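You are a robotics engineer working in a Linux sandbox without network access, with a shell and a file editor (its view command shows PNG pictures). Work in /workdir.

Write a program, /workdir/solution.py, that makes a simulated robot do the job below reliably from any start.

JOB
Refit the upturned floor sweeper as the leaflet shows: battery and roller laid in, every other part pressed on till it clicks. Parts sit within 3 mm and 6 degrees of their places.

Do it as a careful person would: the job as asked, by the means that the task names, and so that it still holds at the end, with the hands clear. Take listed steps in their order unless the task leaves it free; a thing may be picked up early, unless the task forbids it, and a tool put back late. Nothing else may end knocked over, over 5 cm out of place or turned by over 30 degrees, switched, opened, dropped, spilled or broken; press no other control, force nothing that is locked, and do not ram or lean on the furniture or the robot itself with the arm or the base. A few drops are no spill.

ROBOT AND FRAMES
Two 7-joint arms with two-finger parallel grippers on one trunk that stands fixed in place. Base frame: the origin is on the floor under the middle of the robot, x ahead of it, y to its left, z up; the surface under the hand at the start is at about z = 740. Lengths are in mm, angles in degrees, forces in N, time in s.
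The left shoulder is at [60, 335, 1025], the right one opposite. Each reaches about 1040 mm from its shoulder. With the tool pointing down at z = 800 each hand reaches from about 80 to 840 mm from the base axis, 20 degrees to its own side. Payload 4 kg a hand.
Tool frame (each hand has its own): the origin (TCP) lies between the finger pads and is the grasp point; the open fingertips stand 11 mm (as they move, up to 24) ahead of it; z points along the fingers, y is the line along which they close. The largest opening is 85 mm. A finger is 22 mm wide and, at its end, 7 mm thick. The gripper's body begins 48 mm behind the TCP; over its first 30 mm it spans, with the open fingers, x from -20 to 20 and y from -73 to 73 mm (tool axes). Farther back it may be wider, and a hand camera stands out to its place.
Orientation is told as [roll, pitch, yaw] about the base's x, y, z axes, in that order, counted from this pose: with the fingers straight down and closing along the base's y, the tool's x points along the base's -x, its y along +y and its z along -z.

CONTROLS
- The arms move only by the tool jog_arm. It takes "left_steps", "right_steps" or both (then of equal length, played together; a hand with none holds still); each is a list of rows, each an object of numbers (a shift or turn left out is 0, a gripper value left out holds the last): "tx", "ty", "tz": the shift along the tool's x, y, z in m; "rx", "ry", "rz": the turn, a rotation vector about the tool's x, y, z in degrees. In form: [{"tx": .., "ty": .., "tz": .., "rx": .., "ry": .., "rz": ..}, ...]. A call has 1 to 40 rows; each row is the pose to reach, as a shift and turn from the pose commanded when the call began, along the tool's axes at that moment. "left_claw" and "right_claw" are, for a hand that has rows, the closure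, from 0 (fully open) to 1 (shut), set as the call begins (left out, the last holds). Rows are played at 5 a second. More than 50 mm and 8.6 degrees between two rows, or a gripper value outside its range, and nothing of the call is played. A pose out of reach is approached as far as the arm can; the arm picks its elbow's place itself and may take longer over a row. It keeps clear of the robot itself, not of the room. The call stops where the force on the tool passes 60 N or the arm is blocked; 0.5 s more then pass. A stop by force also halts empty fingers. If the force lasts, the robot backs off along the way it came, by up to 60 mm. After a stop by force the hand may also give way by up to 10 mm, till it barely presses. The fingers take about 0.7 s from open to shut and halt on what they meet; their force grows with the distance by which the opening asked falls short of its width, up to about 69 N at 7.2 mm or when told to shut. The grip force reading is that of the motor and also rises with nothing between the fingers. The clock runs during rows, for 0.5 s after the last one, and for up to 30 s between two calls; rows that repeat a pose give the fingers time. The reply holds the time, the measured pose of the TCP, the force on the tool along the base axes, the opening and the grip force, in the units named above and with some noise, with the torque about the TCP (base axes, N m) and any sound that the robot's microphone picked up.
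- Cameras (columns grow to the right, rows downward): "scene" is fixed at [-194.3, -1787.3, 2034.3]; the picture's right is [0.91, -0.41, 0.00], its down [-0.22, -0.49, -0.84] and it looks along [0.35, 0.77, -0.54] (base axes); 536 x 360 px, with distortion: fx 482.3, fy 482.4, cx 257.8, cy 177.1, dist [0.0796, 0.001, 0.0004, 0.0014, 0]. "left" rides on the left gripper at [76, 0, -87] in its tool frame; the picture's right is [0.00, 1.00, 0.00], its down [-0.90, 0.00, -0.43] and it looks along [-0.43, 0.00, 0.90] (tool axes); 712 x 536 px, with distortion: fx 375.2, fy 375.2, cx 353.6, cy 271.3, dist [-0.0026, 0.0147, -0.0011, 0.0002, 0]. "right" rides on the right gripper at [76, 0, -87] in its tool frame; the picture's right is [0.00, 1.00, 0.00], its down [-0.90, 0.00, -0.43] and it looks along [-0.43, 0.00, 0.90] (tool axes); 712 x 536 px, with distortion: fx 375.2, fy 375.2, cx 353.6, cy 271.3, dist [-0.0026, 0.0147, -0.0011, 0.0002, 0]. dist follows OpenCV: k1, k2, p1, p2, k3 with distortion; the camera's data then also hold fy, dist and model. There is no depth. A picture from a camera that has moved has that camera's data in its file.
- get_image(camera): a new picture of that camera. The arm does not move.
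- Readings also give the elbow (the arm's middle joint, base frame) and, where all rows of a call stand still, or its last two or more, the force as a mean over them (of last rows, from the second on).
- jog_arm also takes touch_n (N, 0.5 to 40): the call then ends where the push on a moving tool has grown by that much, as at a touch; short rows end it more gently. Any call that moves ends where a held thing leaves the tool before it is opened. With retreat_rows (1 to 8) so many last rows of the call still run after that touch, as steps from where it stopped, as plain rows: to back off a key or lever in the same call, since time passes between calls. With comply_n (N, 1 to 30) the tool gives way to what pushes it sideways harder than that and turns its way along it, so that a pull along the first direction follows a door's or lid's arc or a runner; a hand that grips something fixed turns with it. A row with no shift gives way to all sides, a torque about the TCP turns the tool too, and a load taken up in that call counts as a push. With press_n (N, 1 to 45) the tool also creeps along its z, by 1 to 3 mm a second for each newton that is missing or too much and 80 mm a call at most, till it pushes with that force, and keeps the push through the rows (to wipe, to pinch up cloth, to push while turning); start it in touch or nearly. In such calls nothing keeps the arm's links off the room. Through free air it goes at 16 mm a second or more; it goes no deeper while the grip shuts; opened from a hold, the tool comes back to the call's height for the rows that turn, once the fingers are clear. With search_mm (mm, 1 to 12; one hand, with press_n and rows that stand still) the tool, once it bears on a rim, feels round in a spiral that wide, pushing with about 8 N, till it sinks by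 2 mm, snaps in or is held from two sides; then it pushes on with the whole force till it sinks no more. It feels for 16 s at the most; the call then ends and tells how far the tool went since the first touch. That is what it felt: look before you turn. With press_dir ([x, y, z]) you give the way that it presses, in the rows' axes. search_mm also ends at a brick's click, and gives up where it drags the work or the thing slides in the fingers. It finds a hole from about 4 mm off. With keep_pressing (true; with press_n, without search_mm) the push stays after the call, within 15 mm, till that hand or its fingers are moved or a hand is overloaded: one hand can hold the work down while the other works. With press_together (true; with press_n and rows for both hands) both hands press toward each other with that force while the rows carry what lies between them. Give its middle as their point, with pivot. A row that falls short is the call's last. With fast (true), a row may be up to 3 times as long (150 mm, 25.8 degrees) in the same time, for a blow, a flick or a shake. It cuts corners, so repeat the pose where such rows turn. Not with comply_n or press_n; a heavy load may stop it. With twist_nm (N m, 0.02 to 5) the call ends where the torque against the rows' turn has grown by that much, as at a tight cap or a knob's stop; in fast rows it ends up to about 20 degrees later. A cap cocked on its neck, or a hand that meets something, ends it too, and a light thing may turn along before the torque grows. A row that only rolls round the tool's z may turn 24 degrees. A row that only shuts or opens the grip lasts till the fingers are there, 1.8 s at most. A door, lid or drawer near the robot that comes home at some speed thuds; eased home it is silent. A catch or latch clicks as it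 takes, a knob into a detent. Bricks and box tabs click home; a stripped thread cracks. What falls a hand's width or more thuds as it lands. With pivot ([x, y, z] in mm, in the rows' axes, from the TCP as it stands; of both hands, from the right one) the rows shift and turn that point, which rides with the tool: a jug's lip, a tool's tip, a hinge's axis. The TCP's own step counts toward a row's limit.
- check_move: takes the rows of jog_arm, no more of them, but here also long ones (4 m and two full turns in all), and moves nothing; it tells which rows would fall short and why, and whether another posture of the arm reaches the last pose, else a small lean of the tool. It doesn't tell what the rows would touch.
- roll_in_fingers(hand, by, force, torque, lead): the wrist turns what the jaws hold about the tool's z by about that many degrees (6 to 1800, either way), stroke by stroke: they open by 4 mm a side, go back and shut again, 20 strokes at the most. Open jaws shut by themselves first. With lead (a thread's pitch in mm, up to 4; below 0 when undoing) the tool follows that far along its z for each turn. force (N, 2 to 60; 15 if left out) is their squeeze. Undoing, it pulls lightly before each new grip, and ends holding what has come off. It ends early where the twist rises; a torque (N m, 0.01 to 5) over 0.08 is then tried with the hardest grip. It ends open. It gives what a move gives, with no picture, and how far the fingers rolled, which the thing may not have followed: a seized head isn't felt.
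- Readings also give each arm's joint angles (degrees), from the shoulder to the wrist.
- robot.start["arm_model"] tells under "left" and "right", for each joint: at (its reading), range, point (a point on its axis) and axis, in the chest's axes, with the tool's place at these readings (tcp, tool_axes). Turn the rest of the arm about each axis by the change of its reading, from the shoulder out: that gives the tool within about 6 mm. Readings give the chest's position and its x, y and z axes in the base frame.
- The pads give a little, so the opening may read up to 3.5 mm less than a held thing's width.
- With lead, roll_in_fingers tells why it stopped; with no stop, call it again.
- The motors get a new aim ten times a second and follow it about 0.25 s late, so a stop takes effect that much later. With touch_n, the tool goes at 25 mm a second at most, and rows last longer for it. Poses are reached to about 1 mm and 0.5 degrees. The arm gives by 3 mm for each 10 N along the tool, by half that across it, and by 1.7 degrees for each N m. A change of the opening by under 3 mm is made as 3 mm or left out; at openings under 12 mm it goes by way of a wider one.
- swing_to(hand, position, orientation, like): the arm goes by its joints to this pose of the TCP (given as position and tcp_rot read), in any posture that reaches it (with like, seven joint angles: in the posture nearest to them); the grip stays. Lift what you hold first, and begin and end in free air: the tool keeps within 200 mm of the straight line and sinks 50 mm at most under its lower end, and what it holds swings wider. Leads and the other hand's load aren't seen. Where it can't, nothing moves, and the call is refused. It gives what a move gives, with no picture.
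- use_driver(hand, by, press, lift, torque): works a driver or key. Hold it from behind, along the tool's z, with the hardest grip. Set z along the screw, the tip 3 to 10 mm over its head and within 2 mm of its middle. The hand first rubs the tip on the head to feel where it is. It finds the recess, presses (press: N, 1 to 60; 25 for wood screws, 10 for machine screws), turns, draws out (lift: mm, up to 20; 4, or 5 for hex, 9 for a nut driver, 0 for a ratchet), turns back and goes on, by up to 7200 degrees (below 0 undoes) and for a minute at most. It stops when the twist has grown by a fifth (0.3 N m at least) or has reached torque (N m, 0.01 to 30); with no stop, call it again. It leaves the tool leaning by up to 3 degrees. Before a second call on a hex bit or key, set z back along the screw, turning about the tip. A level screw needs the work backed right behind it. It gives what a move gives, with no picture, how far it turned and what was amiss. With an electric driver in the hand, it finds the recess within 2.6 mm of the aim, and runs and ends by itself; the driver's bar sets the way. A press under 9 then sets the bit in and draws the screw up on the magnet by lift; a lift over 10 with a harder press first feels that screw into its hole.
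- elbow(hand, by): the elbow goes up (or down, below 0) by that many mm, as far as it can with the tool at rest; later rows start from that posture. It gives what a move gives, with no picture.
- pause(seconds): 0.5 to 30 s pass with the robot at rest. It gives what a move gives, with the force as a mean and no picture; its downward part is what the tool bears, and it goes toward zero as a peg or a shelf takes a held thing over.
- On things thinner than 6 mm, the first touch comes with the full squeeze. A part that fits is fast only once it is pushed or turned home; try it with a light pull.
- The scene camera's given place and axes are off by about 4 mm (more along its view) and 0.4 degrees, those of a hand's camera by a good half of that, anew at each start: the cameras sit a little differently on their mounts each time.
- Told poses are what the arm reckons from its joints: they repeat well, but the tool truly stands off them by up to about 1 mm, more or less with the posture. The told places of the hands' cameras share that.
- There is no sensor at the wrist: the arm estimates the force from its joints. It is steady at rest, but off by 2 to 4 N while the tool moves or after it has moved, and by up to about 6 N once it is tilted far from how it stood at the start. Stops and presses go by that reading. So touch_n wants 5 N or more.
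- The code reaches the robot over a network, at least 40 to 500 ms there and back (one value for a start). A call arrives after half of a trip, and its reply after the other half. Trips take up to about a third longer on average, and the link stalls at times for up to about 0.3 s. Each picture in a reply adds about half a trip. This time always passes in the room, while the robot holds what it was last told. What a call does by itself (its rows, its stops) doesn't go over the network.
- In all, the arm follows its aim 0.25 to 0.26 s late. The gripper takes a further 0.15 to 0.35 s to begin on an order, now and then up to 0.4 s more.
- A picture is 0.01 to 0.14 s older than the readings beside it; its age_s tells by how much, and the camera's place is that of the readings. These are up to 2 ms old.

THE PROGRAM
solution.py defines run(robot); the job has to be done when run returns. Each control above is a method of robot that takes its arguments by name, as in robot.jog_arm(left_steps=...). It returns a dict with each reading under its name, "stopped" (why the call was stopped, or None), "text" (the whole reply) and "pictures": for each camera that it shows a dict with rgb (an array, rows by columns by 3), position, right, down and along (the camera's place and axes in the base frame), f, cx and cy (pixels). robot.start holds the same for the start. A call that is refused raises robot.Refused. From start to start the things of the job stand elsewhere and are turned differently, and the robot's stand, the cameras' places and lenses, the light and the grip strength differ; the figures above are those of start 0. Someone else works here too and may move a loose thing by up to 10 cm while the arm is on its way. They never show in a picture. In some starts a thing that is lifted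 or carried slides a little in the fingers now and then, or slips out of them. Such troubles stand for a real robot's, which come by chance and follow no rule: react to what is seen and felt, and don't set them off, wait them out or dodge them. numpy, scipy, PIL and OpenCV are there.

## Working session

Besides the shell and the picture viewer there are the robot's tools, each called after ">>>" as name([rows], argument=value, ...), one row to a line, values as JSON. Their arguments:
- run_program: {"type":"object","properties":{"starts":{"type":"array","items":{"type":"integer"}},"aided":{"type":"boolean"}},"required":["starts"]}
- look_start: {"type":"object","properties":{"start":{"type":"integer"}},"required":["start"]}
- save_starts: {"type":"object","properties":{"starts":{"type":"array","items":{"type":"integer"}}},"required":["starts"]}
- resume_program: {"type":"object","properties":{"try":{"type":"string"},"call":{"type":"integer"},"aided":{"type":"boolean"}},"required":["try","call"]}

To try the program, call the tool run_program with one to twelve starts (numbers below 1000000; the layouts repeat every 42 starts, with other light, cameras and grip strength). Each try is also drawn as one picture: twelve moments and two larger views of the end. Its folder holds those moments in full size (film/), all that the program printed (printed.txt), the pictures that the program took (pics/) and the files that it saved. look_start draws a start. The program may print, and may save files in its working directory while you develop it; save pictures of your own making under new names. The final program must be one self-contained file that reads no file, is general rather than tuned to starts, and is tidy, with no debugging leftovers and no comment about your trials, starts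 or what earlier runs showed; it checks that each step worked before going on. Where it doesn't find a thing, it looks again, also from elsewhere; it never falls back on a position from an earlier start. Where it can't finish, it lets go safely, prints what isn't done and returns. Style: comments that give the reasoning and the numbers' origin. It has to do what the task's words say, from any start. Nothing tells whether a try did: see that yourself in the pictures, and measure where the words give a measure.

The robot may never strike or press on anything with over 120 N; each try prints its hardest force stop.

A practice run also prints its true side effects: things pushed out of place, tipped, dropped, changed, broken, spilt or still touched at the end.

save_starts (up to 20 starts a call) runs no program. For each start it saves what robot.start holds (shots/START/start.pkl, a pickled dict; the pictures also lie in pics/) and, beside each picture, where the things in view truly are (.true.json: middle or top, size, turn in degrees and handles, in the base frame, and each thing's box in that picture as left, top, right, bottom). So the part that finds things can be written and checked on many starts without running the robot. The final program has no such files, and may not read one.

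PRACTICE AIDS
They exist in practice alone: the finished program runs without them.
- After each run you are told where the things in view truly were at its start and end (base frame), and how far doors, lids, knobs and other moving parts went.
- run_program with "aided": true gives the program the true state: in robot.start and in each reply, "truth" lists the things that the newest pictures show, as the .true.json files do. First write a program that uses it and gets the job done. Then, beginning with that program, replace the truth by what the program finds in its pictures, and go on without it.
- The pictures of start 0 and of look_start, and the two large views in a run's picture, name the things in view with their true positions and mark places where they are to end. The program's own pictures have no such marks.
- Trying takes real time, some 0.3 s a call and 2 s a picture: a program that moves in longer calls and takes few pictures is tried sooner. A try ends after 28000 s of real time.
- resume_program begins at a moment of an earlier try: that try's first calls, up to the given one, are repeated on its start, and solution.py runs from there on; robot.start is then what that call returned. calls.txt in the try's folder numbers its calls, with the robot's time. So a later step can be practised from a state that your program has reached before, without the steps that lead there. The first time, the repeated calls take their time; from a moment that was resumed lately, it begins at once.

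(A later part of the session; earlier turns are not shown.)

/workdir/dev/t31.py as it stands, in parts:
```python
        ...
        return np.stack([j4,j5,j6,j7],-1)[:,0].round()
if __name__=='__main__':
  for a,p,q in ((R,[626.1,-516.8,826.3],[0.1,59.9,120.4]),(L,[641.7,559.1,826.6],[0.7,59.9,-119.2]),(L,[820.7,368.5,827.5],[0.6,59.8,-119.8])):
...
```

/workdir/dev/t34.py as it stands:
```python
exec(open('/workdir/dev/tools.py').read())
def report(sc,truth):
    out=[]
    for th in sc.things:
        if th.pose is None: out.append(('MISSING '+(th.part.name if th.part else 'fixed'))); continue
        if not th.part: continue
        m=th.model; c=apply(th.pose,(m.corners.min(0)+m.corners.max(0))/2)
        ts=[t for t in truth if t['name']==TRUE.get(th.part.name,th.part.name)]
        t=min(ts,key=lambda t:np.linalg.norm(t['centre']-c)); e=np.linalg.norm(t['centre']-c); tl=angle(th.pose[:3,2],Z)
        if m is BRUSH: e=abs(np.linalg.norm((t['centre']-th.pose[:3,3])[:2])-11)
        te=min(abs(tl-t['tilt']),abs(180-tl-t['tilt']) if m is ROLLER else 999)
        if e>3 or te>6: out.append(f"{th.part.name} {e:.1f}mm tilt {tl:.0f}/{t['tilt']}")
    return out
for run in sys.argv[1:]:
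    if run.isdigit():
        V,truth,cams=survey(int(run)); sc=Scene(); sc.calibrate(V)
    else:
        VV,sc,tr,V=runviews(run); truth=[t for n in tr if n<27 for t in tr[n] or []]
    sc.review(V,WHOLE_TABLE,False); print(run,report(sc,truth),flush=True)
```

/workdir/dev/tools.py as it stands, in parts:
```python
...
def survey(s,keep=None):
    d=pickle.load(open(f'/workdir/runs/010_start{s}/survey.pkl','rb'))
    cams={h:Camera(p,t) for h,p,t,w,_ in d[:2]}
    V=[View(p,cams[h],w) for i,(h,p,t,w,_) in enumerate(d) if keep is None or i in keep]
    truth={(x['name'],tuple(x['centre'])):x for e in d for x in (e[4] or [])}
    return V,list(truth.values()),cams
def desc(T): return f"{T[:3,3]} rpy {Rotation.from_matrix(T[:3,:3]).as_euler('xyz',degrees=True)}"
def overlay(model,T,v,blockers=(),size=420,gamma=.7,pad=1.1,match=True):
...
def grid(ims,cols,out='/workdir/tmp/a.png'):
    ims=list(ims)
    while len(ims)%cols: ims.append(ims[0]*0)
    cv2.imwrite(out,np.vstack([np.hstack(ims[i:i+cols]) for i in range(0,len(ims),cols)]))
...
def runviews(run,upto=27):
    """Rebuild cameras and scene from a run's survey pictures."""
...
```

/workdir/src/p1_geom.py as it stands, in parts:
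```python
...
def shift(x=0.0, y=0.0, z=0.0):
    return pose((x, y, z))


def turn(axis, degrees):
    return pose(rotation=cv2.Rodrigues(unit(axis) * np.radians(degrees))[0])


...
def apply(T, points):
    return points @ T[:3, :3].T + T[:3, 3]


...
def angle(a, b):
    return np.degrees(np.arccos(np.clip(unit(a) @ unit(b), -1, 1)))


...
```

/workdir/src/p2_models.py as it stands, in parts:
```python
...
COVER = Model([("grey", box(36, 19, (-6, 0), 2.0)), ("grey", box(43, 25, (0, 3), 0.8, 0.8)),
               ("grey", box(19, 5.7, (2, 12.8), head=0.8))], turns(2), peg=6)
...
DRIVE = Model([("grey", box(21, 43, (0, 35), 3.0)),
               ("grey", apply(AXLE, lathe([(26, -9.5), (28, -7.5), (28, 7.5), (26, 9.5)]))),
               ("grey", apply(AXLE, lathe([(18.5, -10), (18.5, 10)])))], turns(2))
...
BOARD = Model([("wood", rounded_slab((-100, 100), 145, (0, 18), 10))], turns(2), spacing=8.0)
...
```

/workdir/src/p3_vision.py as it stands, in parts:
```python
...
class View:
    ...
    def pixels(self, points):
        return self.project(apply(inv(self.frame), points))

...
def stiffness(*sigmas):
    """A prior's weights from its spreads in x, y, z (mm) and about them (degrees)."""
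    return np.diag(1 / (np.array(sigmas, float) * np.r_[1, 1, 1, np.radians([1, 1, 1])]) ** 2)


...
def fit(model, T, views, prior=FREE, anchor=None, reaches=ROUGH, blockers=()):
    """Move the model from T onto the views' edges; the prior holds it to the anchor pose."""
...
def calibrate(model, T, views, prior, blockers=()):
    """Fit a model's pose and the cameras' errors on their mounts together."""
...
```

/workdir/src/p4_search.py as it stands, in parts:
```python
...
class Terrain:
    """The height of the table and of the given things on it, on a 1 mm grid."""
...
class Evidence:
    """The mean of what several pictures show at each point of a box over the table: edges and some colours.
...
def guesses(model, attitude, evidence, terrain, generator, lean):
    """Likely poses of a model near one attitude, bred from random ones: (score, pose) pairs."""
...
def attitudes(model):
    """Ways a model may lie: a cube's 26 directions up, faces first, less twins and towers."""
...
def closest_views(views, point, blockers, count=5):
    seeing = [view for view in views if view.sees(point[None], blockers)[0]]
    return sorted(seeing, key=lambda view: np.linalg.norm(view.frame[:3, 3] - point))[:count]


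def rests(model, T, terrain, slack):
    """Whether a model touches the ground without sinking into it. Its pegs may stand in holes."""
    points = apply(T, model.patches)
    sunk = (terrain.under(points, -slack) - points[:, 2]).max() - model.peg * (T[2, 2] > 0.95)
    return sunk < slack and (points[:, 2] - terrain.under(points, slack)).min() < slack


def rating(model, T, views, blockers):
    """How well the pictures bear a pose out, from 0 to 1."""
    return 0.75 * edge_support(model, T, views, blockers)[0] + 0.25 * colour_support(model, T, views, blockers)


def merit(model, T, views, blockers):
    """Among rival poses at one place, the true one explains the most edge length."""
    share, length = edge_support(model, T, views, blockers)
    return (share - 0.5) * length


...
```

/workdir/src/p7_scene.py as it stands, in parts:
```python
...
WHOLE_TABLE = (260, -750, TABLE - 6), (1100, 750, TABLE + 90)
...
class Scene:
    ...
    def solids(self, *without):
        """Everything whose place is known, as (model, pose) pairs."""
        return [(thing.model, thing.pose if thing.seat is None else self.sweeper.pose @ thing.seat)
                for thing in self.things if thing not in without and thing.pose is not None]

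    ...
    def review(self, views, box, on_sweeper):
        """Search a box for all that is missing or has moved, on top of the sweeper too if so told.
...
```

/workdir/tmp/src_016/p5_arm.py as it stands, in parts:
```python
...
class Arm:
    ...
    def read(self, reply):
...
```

View /workdir/start0/pics/000_scene.png

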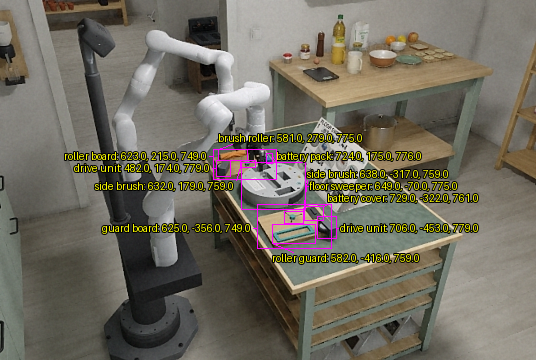

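```bash
cd /workdir && ls runs | tr '\n' ' '; ls runs/018_start59 | head -30; python dev/sum.py 018_start59; python dev/sum.py 018_start56; python dev/sum.py 018_start71
```

```text
002_start1 004_start1 005_start1 006_start1 007_start1 008_start0 009_start24 010_start10 010_start13 010_start14 010_start17 010_start2 010_start22 010_start27 010_start29 010_start3 010_start30 010_start5 010_start7 011_start10 011_start2 011_start5 012_start10 012_start2 012_start5 013_start2 014_start10 014_start2 014_start3 014_start5 015_start3 016_start0 016_start1 016_start10 016_start2 016_start3 016_start5 017_start3 018_start46 018_start48 018_start49 018_start50 018_start51 018_start55 018_start56 018_start59 018_start64 018_start69 018_start71 018_start72 calls.txt
film
film.png
log.txt
pics
printed.txt
rec.pkl
solution.py
start.pkl
v102.pkl
v103.pkl
v105.pkl
v106.pkl
v11.pkl
v113.pkl
v114.pkl
v117.pkl
v124.pkl
v127.pkl
v13.pkl
v134.pkl
v135.pkl
v141.pkl
v142.pkl
v147.pkl
v153.pkl
v154.pkl
v16.pkl
v160.pkl
v161.pkl
== 018_start59 

 26 batte L w30 tilt(0,-0) STOP( the held thing left the tool; the commanded ) !33:the battery slipped out of the fingers f(1 battery 0.87 )
 43 batte L w72 tilt(-0,-14) d2.5
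 55 batte L w30 tilt(0,-45) h0.70 d0.2 S(0.4,-0.8,1,0.3)
 75 battecov R w11 tilt(-5,1) STOP( the held thing left the tool; the commanded ) !83:the battery cover slipped out of the fingers f(1 battery cover 0.72 )
 93 battecov R w11 tilt(-2,1) h0.68 h0.68 d2.3 S(0.4,1.9,1,0.1) [snap45] S(0.6,0.0,0,0.1)
124 rolle L w33 tilt(-2,0) h0.66 d1.6 S(0.7,0.5,0,0.4)
144 rollegua R w57 tilt(-0,-0) h0.80 d1.7 S(0.3,1.8,0,0.1) [snap45] S(0.6,-0.0,0,0.2)
171 driveuni L w61 tilt(-1,-30) d2.6
182 driveuni L w20 tilt(0,-60) STOP( the held thing left the tool; the commanded ) !188:the drive unit slipped out of the fingers f(1 drive unit 0.72 )
198 driveuni L w20 tilt(-1,15) h0.72 d1.4 S(0.9,1.6,1,0.0) [snap45] S(0.9,0.0,0,0.1)
228 driveuni R w61 tilt(1,-30) d3.7
239 driveuni R w20 tilt(-0,-60) !239: [46.7, 69.0, 60.8, 131.1, -15.1, -17.0, -66.8] STOP( the held thing left the tool; the commanded ) !248:the drive unit slipped out of the fingers f(1 drive unit 0.69 )
258 driveuni R w20 tilt(-0,-0) STOP( the held thing left the tool; the commanded ) !264:the drive unit slipped out of the fingers f(1 drive unit 0.67 )
273 driveuni R w20 tilt(-1,-0) h0.65 d1.2 S(0.4,0.9,1,0.1) [snap45] S(1.0,0.0,0,0.0)
303 ballcas L w34 tilt(3,-34) h0.65 d1.5 S(0.1,1.4,2,0.0) [snap45] S(0.7,-0.0,0,0.0)
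334 sidebru L w25 tilt(0,-0) h0.66 d0.9 S(0.3,1.2,1,0.0) [snap45] S(0.1,0.0,0,0.0)
363 sidebru R w25 tilt(-0,-0) h0.59 d1.1 S(0.3,1.1,0,0.6) [snap45] S(0.2,-0.0,0,0.6)
== 018_start56 53, in call
    r = getattr(self._r, name)(**k); self._n += 1
           ~~~~~~~~~~~~^^
Refused: it found no way there; nothing moved
 f(2 None 0.77 ) f(1 None 0.62 ) f(1 roller guard 0.82 ) f(1 roller 0.79 ) f(2 side brush 0.79 ) f(1 battery 0.77 ) f(2 drive unit 0.73 ) f(1 battery cover 0.79 ) f(1 ball castor 0.79 )
 28 batte L w30 tilt(-1,-1) h0.74 d-0.2 S(0.5,-0.3,0,0.4)
 47 battecov R w11 tilt(2,15) h0.73 d3.2 S(0.3,3.2,2,0.3) [snap45] S(0.3,0.0,0,0.2)
 75 rolle L w33 tilt(31,12) d2.5
 85 rolle L w33 tilt(30,0) h0.59 h0.59 d4.3 h0.60 d5.7 s0.8 sw0.46 f(sweeper 0.69 ) !117:the sweeper has been moved f(1 roller 0.71 ) S(1.3,8.8,6,0.9)
124 rolle L w33 tilt(4,5) h0.59(0,-0,-3,0,-1,0) h0.56 h0.59 h0.61 d6.1 h0.60 d6.7 s4.7 h0.58 h0.59 d5.7 s5.1 !162:the roller did not go in REACH !164:the left arm did not get through: None REACH !165:the left arm did not get through: None d4.9 f(1 roller 0.78 )
177 rolle L w33 tilt(30,0) d4.1
187 rolle L w33 tilt(-1,30) d4.0
197 rolle L w33 tilt(30,-0) h0.64 h0.65 d-0.2 S(0.7,1.6,1,0.3)
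218 rollegua R w57 tilt(-12,-7) h0.80 d2.1 S(0.2,1.8,0,0.1) [snap45] S(0.3,0.0,0,0.1)
249 driveuni L w61 tilt(-1,-30) d3.4
260 driveuni L w20 tilt(0,60) !265: [31.2, 74.0, 56.4, 103.0, -52.1, -6.1, -25.3]
== 018_start71 
 f(2 None 0.80 ) f(1 None 0.77 ) f(1 roller guard 0.87 ) f(1 roller 0.70 ) f(2 side brush 0.80 ) f(1 battery 0.77 ) f(2 drive unit 0.75 ) f(1 battery cover 0.73 ) f(1 ball castor 0.76 )
 52 batte L w30 tilt(0,-0) h0.78 d-0.0 S(0.6,-0.2,0,0.1)
 74 battecov R w11 tilt(-1,0) h0.73 d1.6 S(0.4,1.8,1,0.1) [snap45] S(0.3,0.0,0,0.0)
105 rolle L w33 tilt(33,0) d5.6
117 rolle L w33 tilt(31,14) h0.68 h0.65 d-0.4 S(0.6,0.0,1,0.2)
138 rollegua R w57 tilt(-0,-15) h0.79 d1.7 S(0.4,1.7,0,0.1) [snap45] S(0.4,0.0,0,0.0)
168 driveuni L w61 tilt(-0,-30) d2.7
179 driveuni L w20 tilt(1,-60) h0.67 h0.67 d1.2 S(1.1,0.9,1,0.0) [snap45] S(0.9,0.0,0,0.1)
213 driveuni R w61 tilt(-0,-30) d3.5
224 driveuni R w20 tilt(-0,61) h0.69(-0,-1,-2,1,-1,-0) d1.2 S(0.7,1.1,0,0.1) [snap45] S(1.2,-0.0,0,0.0)
255 ballcas L w34 tilt(-0,-4) h0.75 h0.72 d1.7 S(0.5,1.0,4,0.0) [snap45] S(0.5,-0.0,0,0.0)
285 sidebru L w25 tilt(1,0) h0.60 d1.4 S(0.2,1.1,0,0.0) [snap45] S(0.2,-0.0,0,0.1)
311 sidebru R w25 tilt(0,-0) h0.58 d1.4 S(0.5,1.0,0,0.8) [snap45] S(0.4,-0.0,0,0.6)
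```

```bash
cd /workdir && cat > dev/t35.py <<'EOF'
# search robustness: repeat the survey search with other seeds
exec(open('/workdir/dev/tools.py').read())
exec(open('/workdir/dev/t34.py').read().split("for run in")[0].split('\n',1)[1])
_rng=np.random.default_rng
def load(run):
    if run.isdigit():
        V,truth,cams=survey(int(run)); sc=Scene(); sc.calibrate(V)
    else:
        VV,sc,tr,V=runviews(run); truth=[t for n in tr if n<27 for t in tr[n] or []]
    return V,sc,truth
if __name__=='__main__':
  for run in sys.argv[1:]:
    V,sc,truth=load(run)
    def note(*a):
        if a[0]=='found' and a[2] in ('battery cover','drive unit'): print(a[2],[ (round(float(x),2) if np.ndim(x)==0 else desc(x)) for x in a[3:]])
    t=time.time(); sc.review(V,WHOLE_TABLE,False); print(run,report(sc,truth),round(time.time()-t),flush=True)
    for t in truth:
        if t['name'] in('battery cover','drive unit'): print('  ',t['name'],t['centre'],t['tilt'],t.get('turned'))
EOF
(OMP_NUM_THREADS=1 python dev/t35.py 17 018_start51 > tmp/o1.txt 2>&1 &  OMP_NUM_THREADS=1 python dev/t35.py 30 > tmp/o2.txt 2>&1; wait); cat tmp/o1.txt tmp/o2.txt | uniq
```

```text
drive unit [0.72, '[ 492.79 -310.26  778.78] rpy [ 25.07 -89.23  22.06]', 0.69, '[473.32 185.57 776.98] rpy [  0.91 -89.1  -22.39]', 0.35, '[ 693.51 -310.07  767.35] rpy [ -16.7     6.87 -173.61]']
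battery cover [0.51, '[ 699.1  -324.68  774.66] rpy [-54.85  -1.17  90.05]', 0.41, '[ 699.35 -325.    771.99] rpy [-163.61    5.56  -88.84]', 0.37, '[384.5   69.5  769.56] rpy [ 72.14 -10.48  85.17]']
17 ['battery cover 16.6mm tilt 54/0'] 22
   battery cover [707.0, -326.0, 761.0] 0 None
   drive unit [445.0, 198.0, 779.0] 90 None
   drive unit [473.0, -333.0, 779.0] 90 None
drive unit [0.78, '[490.27 323.16 778.22] rpy [-64.33 -89.84 -81.02]', 0.47, '[ 748.61 -230.28  765.14] rpy [ -0.76 -33.93   2.17]', 0.16, '[ 702.88 -277.6   811.89] rpy [101.64 -15.6  177.22]']
battery cover [0.81, '[ 750.89 -230.16  758.83] rpy [  0.91  -0.25 -87.84]']
018_start51 ['MISSING drive unit', 'ball castor 3.1mm tilt 6/0'] 20
   battery cover [751.0, -230.0, 761.0] 0 None
   drive unit [514.0, 341.0, 779.0] 90 None
   drive unit [744.0, -331.0, 779.0] 90 None
   battery cover [751.0, -230.0, 761.0] 0 None
   drive unit [514.0, 341.0, 779.0] 90 None
   drive unit [744.0, -331.0, 779.0] 90 None
   battery cover [751.0, -230.0, 761.0] 0 None
   drive unit [514.0, 341.0, 779.0] 90 None
   drive unit [744.0, -331.0, 779.0] 90 None
   battery cover [751.0, -230.0, 761.0] 0 None
   drive unit [514.0, 341.0, 779.0] 90 None
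   drive unit [744.0, -331.0, 779.0] 90 None
   battery cover [751.0, -230.0, 761.0] 0 None
   drive unit [514.0, 341.0, 779.0] 90 None
   drive unit [744.0, -331.0, 779.0] 90 None
   battery cover [751.0, -230.0, 761.0] 0 None
   drive unit [514.0, 341.0, 779.0] 90 None
   drive unit [744.0, -331.0, 779.0] 90 None
   battery cover [751.0, -230.0, 761.0] 0 None
   drive unit [514.0, 341.0, 779.0] 90 None
   drive unit [744.0, -331.0, 779.0] 90 None
   battery cover [751.0, -230.0, 761.0] 0 None
   drive unit [514.0, 341.0, 779.0] 90 None
   drive unit [744.0, -331.0, 779.0] 90 None
   battery cover [751.0, -230.0, 761.0] 0 None
   drive unit [514.0, 341.0, 779.0] 90 None
   drive unit [744.0, -331.0, 779.0] 90 None
   battery cover [751.0, -230.0, 761.0] 0 None
   drive unit [514.0, 341.0, 779.0] 90 None
   drive unit [744.0, -331.0, 779.0] 90 None
   battery cover [751.0, -230.0, 761.0] 0 None
   drive unit [514.0, 341.0, 779.0] 90 None
   drive unit [744.0, -331.0, 779.0] 90 None
   battery cover [751.0, -230.0, 761.0] 0 None
   drive unit [514.0, 341.0, 779.0] 90 None
   drive unit [744.0, -331.0, 779.0] 90 None
drive unit [0.73, '[457.77 286.8  778.52] rpy [119.07 -89.71 -15.7 ]', 0.65, '[ 461.16 -338.24  778.84] rpy [-168.74  -88.9    27.17]', 0.19, '[787.44 569.96 788.43] rpy [ 86.39 -11.22 -98.37]']
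battery cover [0.32, '[ 654.93 -212.27  800.97] rpy [  8.37 -80.89 164.98]', 0.28, '[397.32 290.54 781.99] rpy [ -10.29  -83.44 -169.83]']
30 ['MISSING battery cover', 'ball castor 1.1mm tilt 8/0'] 21
   battery cover [682.0, -230.0, 761.0] 0 None
   drive unit [465.0, 257.0, 779.0] 90 None
   drive unit [486.0, -319.0, 779.0] 90 None
```

```bash
cd /workdir && cat > dev/t36.py <<'EOF'
__name__='x'
exec(open('/workdir/dev/t35.py').read())
ims=[]
for run,model,name in (('30',COVER,'battery cover'),('17',COVER,'battery cover'),('018_start51',DRIVE,'drive unit')):
    V,sc,truth=load(run); sc.review(V,WHOLE_TABLE,False)
    wanted=[t for t in sc.things if t.model is model]
    known=sc.solids(*wanted); masked=[s for s in known if s[0] is not BOARD]
    ev=Evidence(V,model.colours,*WHOLE_TABLE,masked); terrain=Terrain(known)
    c=np.array([t for t in truth if t['name']==name][-1 if model is COVER else 1]['centre']); print(run,c)
    for seed in range(4):
        g=np.random.default_rng(seed)
        ranked=sorted((x for way in attitudes(model) for x in guesses(model,way,ev,terrain,g,0.15)),key=lambda x:-x[0])
        print(' best',round(ranked[0][0],2),'near:',[(i,round(float(s),2),round(angle(T[:3,2],Z)),round(float(np.linalg.norm(apply(T,model.middle)-c))),rests(model,T,terrain,9)) for i,(s,T) in enumerate(ranked) if np.linalg.norm(apply(T,model.middle)-c)<25][:7])
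    i,j,k=((c-ev.low)/ev.STEP).round().astype(int)
    for dk in (-1,0,1,2):
        m=ev.means[k+dk,i-30:i+30,j-30:j+30]
        ims.append(cv2.resize(np.uint8(255*np.dstack([m[...,0]*0,np.hypot(m[...,1],m[...,2]),m[...,3]]).clip(0,1)),(240,240),interpolation=cv2.INTER_NEAREST))
    for v in closest_views(V,c+5*Z,known)[:2]:
        p=v.pixels(c[None])[0]; ims.append(cv2.resize(cv2.getRectSubPix(v.rgb[...,::-1].copy(),(160,160),tuple(map(float,p))),(240,240)))
grid(ims,6)
EOF
OMP_NUM_THREADS=2 python dev/t36.py
```

```text
30 [ 682. -230.  761.]
 best 2.05 near: [(0, 2.05, 1, 1, np.True_), (1, 1.98, 4, 3, np.True_), (2, 1.74, 40, 10, np.False_), (3, 1.74, 23, 16, np.True_), (4, 1.74, 46, 15, np.True_), (5, 1.73, 23, 16, np.True_), (6, 1.72, 167, 5, np.False_)]
 best 1.84 near: [(0, 1.84, 8, 2, np.True_), (1, 1.77, 120, 16, np.True_), (2, 1.77, 9, 7, np.False_), (3, 1.69, 158, 10, np.True_), (4, 1.68, 149, 5, np.False_), (5, 1.66, 143, 13, np.False_), (6, 1.64, 159, 12, np.True_)]
 best 1.89 near: [(0, 1.89, 2, 1, np.True_), (1, 1.85, 8, 9, np.True_), (2, 1.79, 21, 14, np.True_), (3, 1.73, 48, 11, np.False_), (4, 1.72, 22, 12, np.True_), (5, 1.72, 22, 15, np.True_), (6, 1.71, 12, 2, np.True_)]
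 best 2.05 near: [(0, 2.05, 3, 1, np.True_), (1, 1.97, 8, 1, np.True_), (2, 1.76, 10, 12, np.True_), (3, 1.69, 145, 2, np.False_), (4, 1.68, 40, 2, np.False_), (5, 1.68, 140, 5, np.False_), (6, 1.66, 17, 5, np.True_)]
17 [ 707. -326.  761.]
 best 1.93 near: [(0, 1.93, 3, 3, np.True_), (1, 1.86, 4, 3, np.True_), (2, 1.73, 3, 3, np.True_), (3, 1.68, 4, 6, np.True_), (4, 1.64, 175, 5, np.False_), (5, 1.59, 172, 6, np.False_), (6, 1.56, 18, 10, np.True_)]
 best 1.77 near: [(0, 1.77, 4, 2, np.True_), (1, 1.72, 1, 5, np.True_), (2, 1.64, 166, 4, np.True_), (3, 1.62, 6, 3, np.True_), (4, 1.62, 120, 17, np.True_), (5, 1.58, 167, 5, np.True_), (6, 1.57, 16, 11, np.True_)]
 best 1.77 near: [(0, 1.77, 7, 2, np.True_), (1, 1.67, 4, 1, np.True_), (2, 1.65, 4, 4, np.True_), (3, 1.58, 58, 13, np.False_), (4, 1.55, 8, 13, np.True_), (5, 1.51, 9, 7, np.True_), (6, 1.48, 173, 4, np.False_)]
 best 1.88 near: [(0, 1.88, 8, 1, np.True_), (1, 1.86, 6, 1, np.True_), (2, 1.8, 5, 5, np.True_), (3, 1.79, 8, 3, np.True_), (4, 1.61, 27, 7, np.False_), (5, 1.57, 174, 2, np.False_), (6, 1.54, 17, 11, np.True_)]
018_start51 [ 744. -331.  779.]
 best 1.8 near: [(23, 1.28, 98, 3, np.True_), (24, 1.28, 146, 6, np.True_), (31, 1.24, 15, 10, np.False_), (34, 1.23, 12, 7, np.False_), (36, 1.21, 10, 8, np.False_), (38, 1.2, 53, 23, np.False_), (42, 1.19, 22, 15, np.False_)]
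 best 1.81 near: [(31, 1.25, 132, 8, np.False_), (35, 1.23, 90, 6, np.True_), (49, 1.19, 160, 7, np.True_), (56, 1.17, 40, 25, np.False_), (64, 1.15, 109, 23, np.False_), (74, 1.14, 166, 7, np.True_), (89, 1.12, 106, 17, np.False_)]
 best 1.99 near: [(12, 1.43, 166, 9, np.False_), (37, 1.25, 162, 3, np.True_), (45, 1.22, 164, 2, np.True_), (50, 1.2, 13, 15, np.False_), (58, 1.16, 34, 7, np.False_), (60, 1.16, 34, 17, np.False_), (69, 1.15, 33, 16, np.False_)]
 best 1.79 near: [(30, 1.22, 87, 15, np.False_), (37, 1.21, 119, 9, np.True_), (48, 1.18, 40, 12, np.False_), (53, 1.17, 142, 1, np.True_), (64, 1.15, 23, 21, np.False_), (65, 1.15, 33, 17, np.False_), (67, 1.14, 39, 13, np.False_)]
```

View /workdir/tmp/a.png

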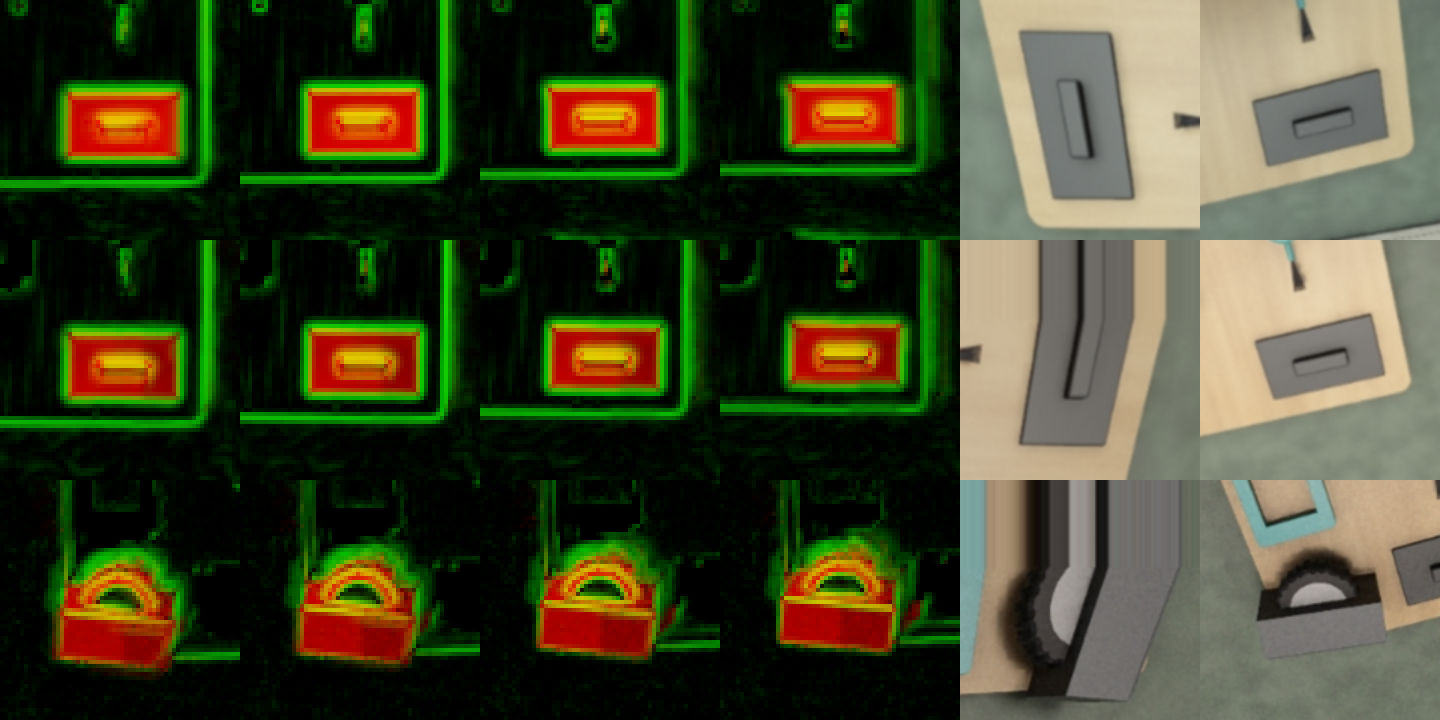

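```bash
cd /workdir && cat > dev/t37.py <<'EOF'
__name__='x'
exec(open('/workdir/dev/t35.py').read())
ims=[]
for run,model,name in (('30',COVER,'battery cover'),('17',COVER,'battery cover')):
    V,sc,truth=load(run); sc.review(V,WHOLE_TABLE,False)
    print([desc(t.pose) for t in sc.things[:4]]); print([(t['name'],t['centre']) for t in truth if 'board' in t['name']])
    wanted=[t for t in sc.things if t.model is model]
    known=sc.solids(*wanted,sc.parts[6]); masked=[s for s in known if s[0] is not BOARD]
    ev=Evidence(V,model.colours,*WHOLE_TABLE,masked); terrain=Terrain(known)
    c=np.array([t for t in truth if t['name']==name][-1 if model is COVER else 1]['centre']); print(run,c)
    g=np.random.default_rng(1)
    ranked=sorted((x for way in attitudes(model) for x in guesses(model,way,ev,terrain,g,0.15)),key=lambda x:-x[0])
    views=closest_views(V,c+5*Z,known)
    for s,T in ranked[:3]:
        F=fit(model,T,views,stiffness(10,10,5,8,8,10),blockers=known)
        print(round(s,2),desc(T),'->',desc(F),rests(model,F,terrain,4),rating(model,F,views,known),merit(model,F,views,known))
EOF
OMP_NUM_THREADS=2 python dev/t37.py
```

```text
['[572.89  18.11 810.  ] rpy [  0.     0.   -89.47]', '[588.05 315.43 740.  ] rpy [ 0.    0.   79.37]', '[ 579.82 -270.1   740.  ] rpy [ 0.    0.   90.03]', '[899.09 -94.19 740.  ] rpy [ 0.    0.   86.28]']
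[('guard board', [580.0, -270.0, 749.0]), ('roller board', [588.0, 316.0, 749.0])]
30 [ 682. -230.  761.]
1.98 [ 681.35 -228.61  757.25] rpy [ -0.68   4.57 -90.31] -> [ 682.69 -229.9   755.29] rpy [  6.43  -1.22 -90.37] False 0.7287166710489069 166.77009112611165
1.83 [ 676.43 -229.69  766.8 ] rpy [140.17  -3.46  89.52] -> [ 678.98 -229.65  762.36] rpy [155.22   1.99  89.15] False 0.48531088995436245 -205.45026980569565
1.79 [ 683.34 -232.93  756.6 ] rpy [-1.55  0.56 88.93] -> [ 682.5  -229.95  755.73] rpy [-6.17  1.62 89.49] False 0.7379128202149497 171.18352974713875
['[571.96 -79.68 810.  ] rpy [  0.    0.  -91.7]', '[ 603.39 -363.51  740.  ] rpy [ 0.    0.   89.27]', '[575.77 207.77 740.  ] rpy [  0.     0.   -97.34]', '[851.7  -14.66 740.  ] rpy [ 0.    0.   88.46]']
[('roller board', [576.0, 208.0, 749.0]), ('guard board', [604.0, -364.0, 749.0])]
17 [ 707. -326.  761.]
1.73 [ 705.24 -323.56  756.93] rpy [ -7.29  -0.77 -88.85] -> [ 705.83 -325.7   752.12] rpy [-10.13  -1.09 -91.58] False 0.5566707271121923 -1.5052123092833458
1.71 [ 705.03 -325.    760.21] rpy [ 5.4  -3.02 89.74] -> [ 707.59 -325.52  754.07] rpy [-5.9  -1.6  90.15] False 0.6674105736279028 40.94166781506511
1.7 [ 704.67 -322.49  758.59] rpy [ -4.23  -0.54 -89.19] -> [ 707.68 -325.54  753.91] rpy [  6.02   1.2  -90.01] False 0.6755717622991573 41.15421891318059
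```

```bash
cd /workdir && cat > dev/t38.py <<'EOF'
__name__='x'
exec(open('/workdir/dev/t35.py').read())
ims=[]
for run,model,name in (('30',COVER,'battery cover'),('17',COVER,'battery cover')):
    V,sc,truth=load(run); sc.review(V,WHOLE_TABLE,False)
    wanted=[t for t in sc.things if t.model is model]
    known=sc.solids(*wanted,sc.parts[6])
    c=np.array([t for t in truth if t['name']==name][-1 if model is COVER else 1]['centre']); print(run,c)
    views=closest_views(V,c+5*Z,known)
    T=shift(c[0],c[1],758)@turn(Z,90)
    for z in (0,-1,-2):
        F=fit(model,shift(z=z)@T,views,stiffness(10,10,.05,.05,.05,10),blockers=known)
        print(desc(F),rating(model,F,views,known),merit(model,F,views,known))
        if z==0: ims+=[overlay(model,F,v,known,size=290) for v in views]
    F=fit(model,T,views,stiffness(10,10,5,8,8,10),blockers=known)
    print(desc(F),rating(model,F,views,known),merit(model,F,views,known))
    ims+=[overlay(model,F,v,known,size=290) for v in views]
grid(ims,5)
EOF
OMP_NUM_THREADS=2 python dev/t38.py
```

```text
30 [ 682. -230.  761.]
[ 682.09 -229.88  758.  ] rpy [-0.01  0.   90.14] 0.7576971870775532 366.4863922258351
[ 682.89 -230.06  757.  ] rpy [ 0.    0.   90.13] 0.7185484495147157 182.54052684178603
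[ 681.22 -229.77  756.  ] rpy [ 0.    0.   90.04] 0.5514449638348659 -20.670473490024413
[ 682.16 -229.93  756.51] rpy [-5.78  1.07 89.8 ] 0.7340259852955155 177.35447789006886
17 [ 707. -326.  761.]
[ 706.44 -325.1   758.  ] rpy [-0.    0.   89.28] 0.7506045624677478 213.8878246804053
[ 707.21 -325.61  757.  ] rpy [ 0.   -0.   89.19] 0.7116793122085907 96.4470715883075
[ 705.66 -326.05  756.  ] rpy [-0.    0.   89.07] 0.504074218638319 -16.380400636435507
[ 707.42 -325.59  756.46] rpy [ 0.02  0.25 89.52] 0.7048467461143371 88.76329175425494
```

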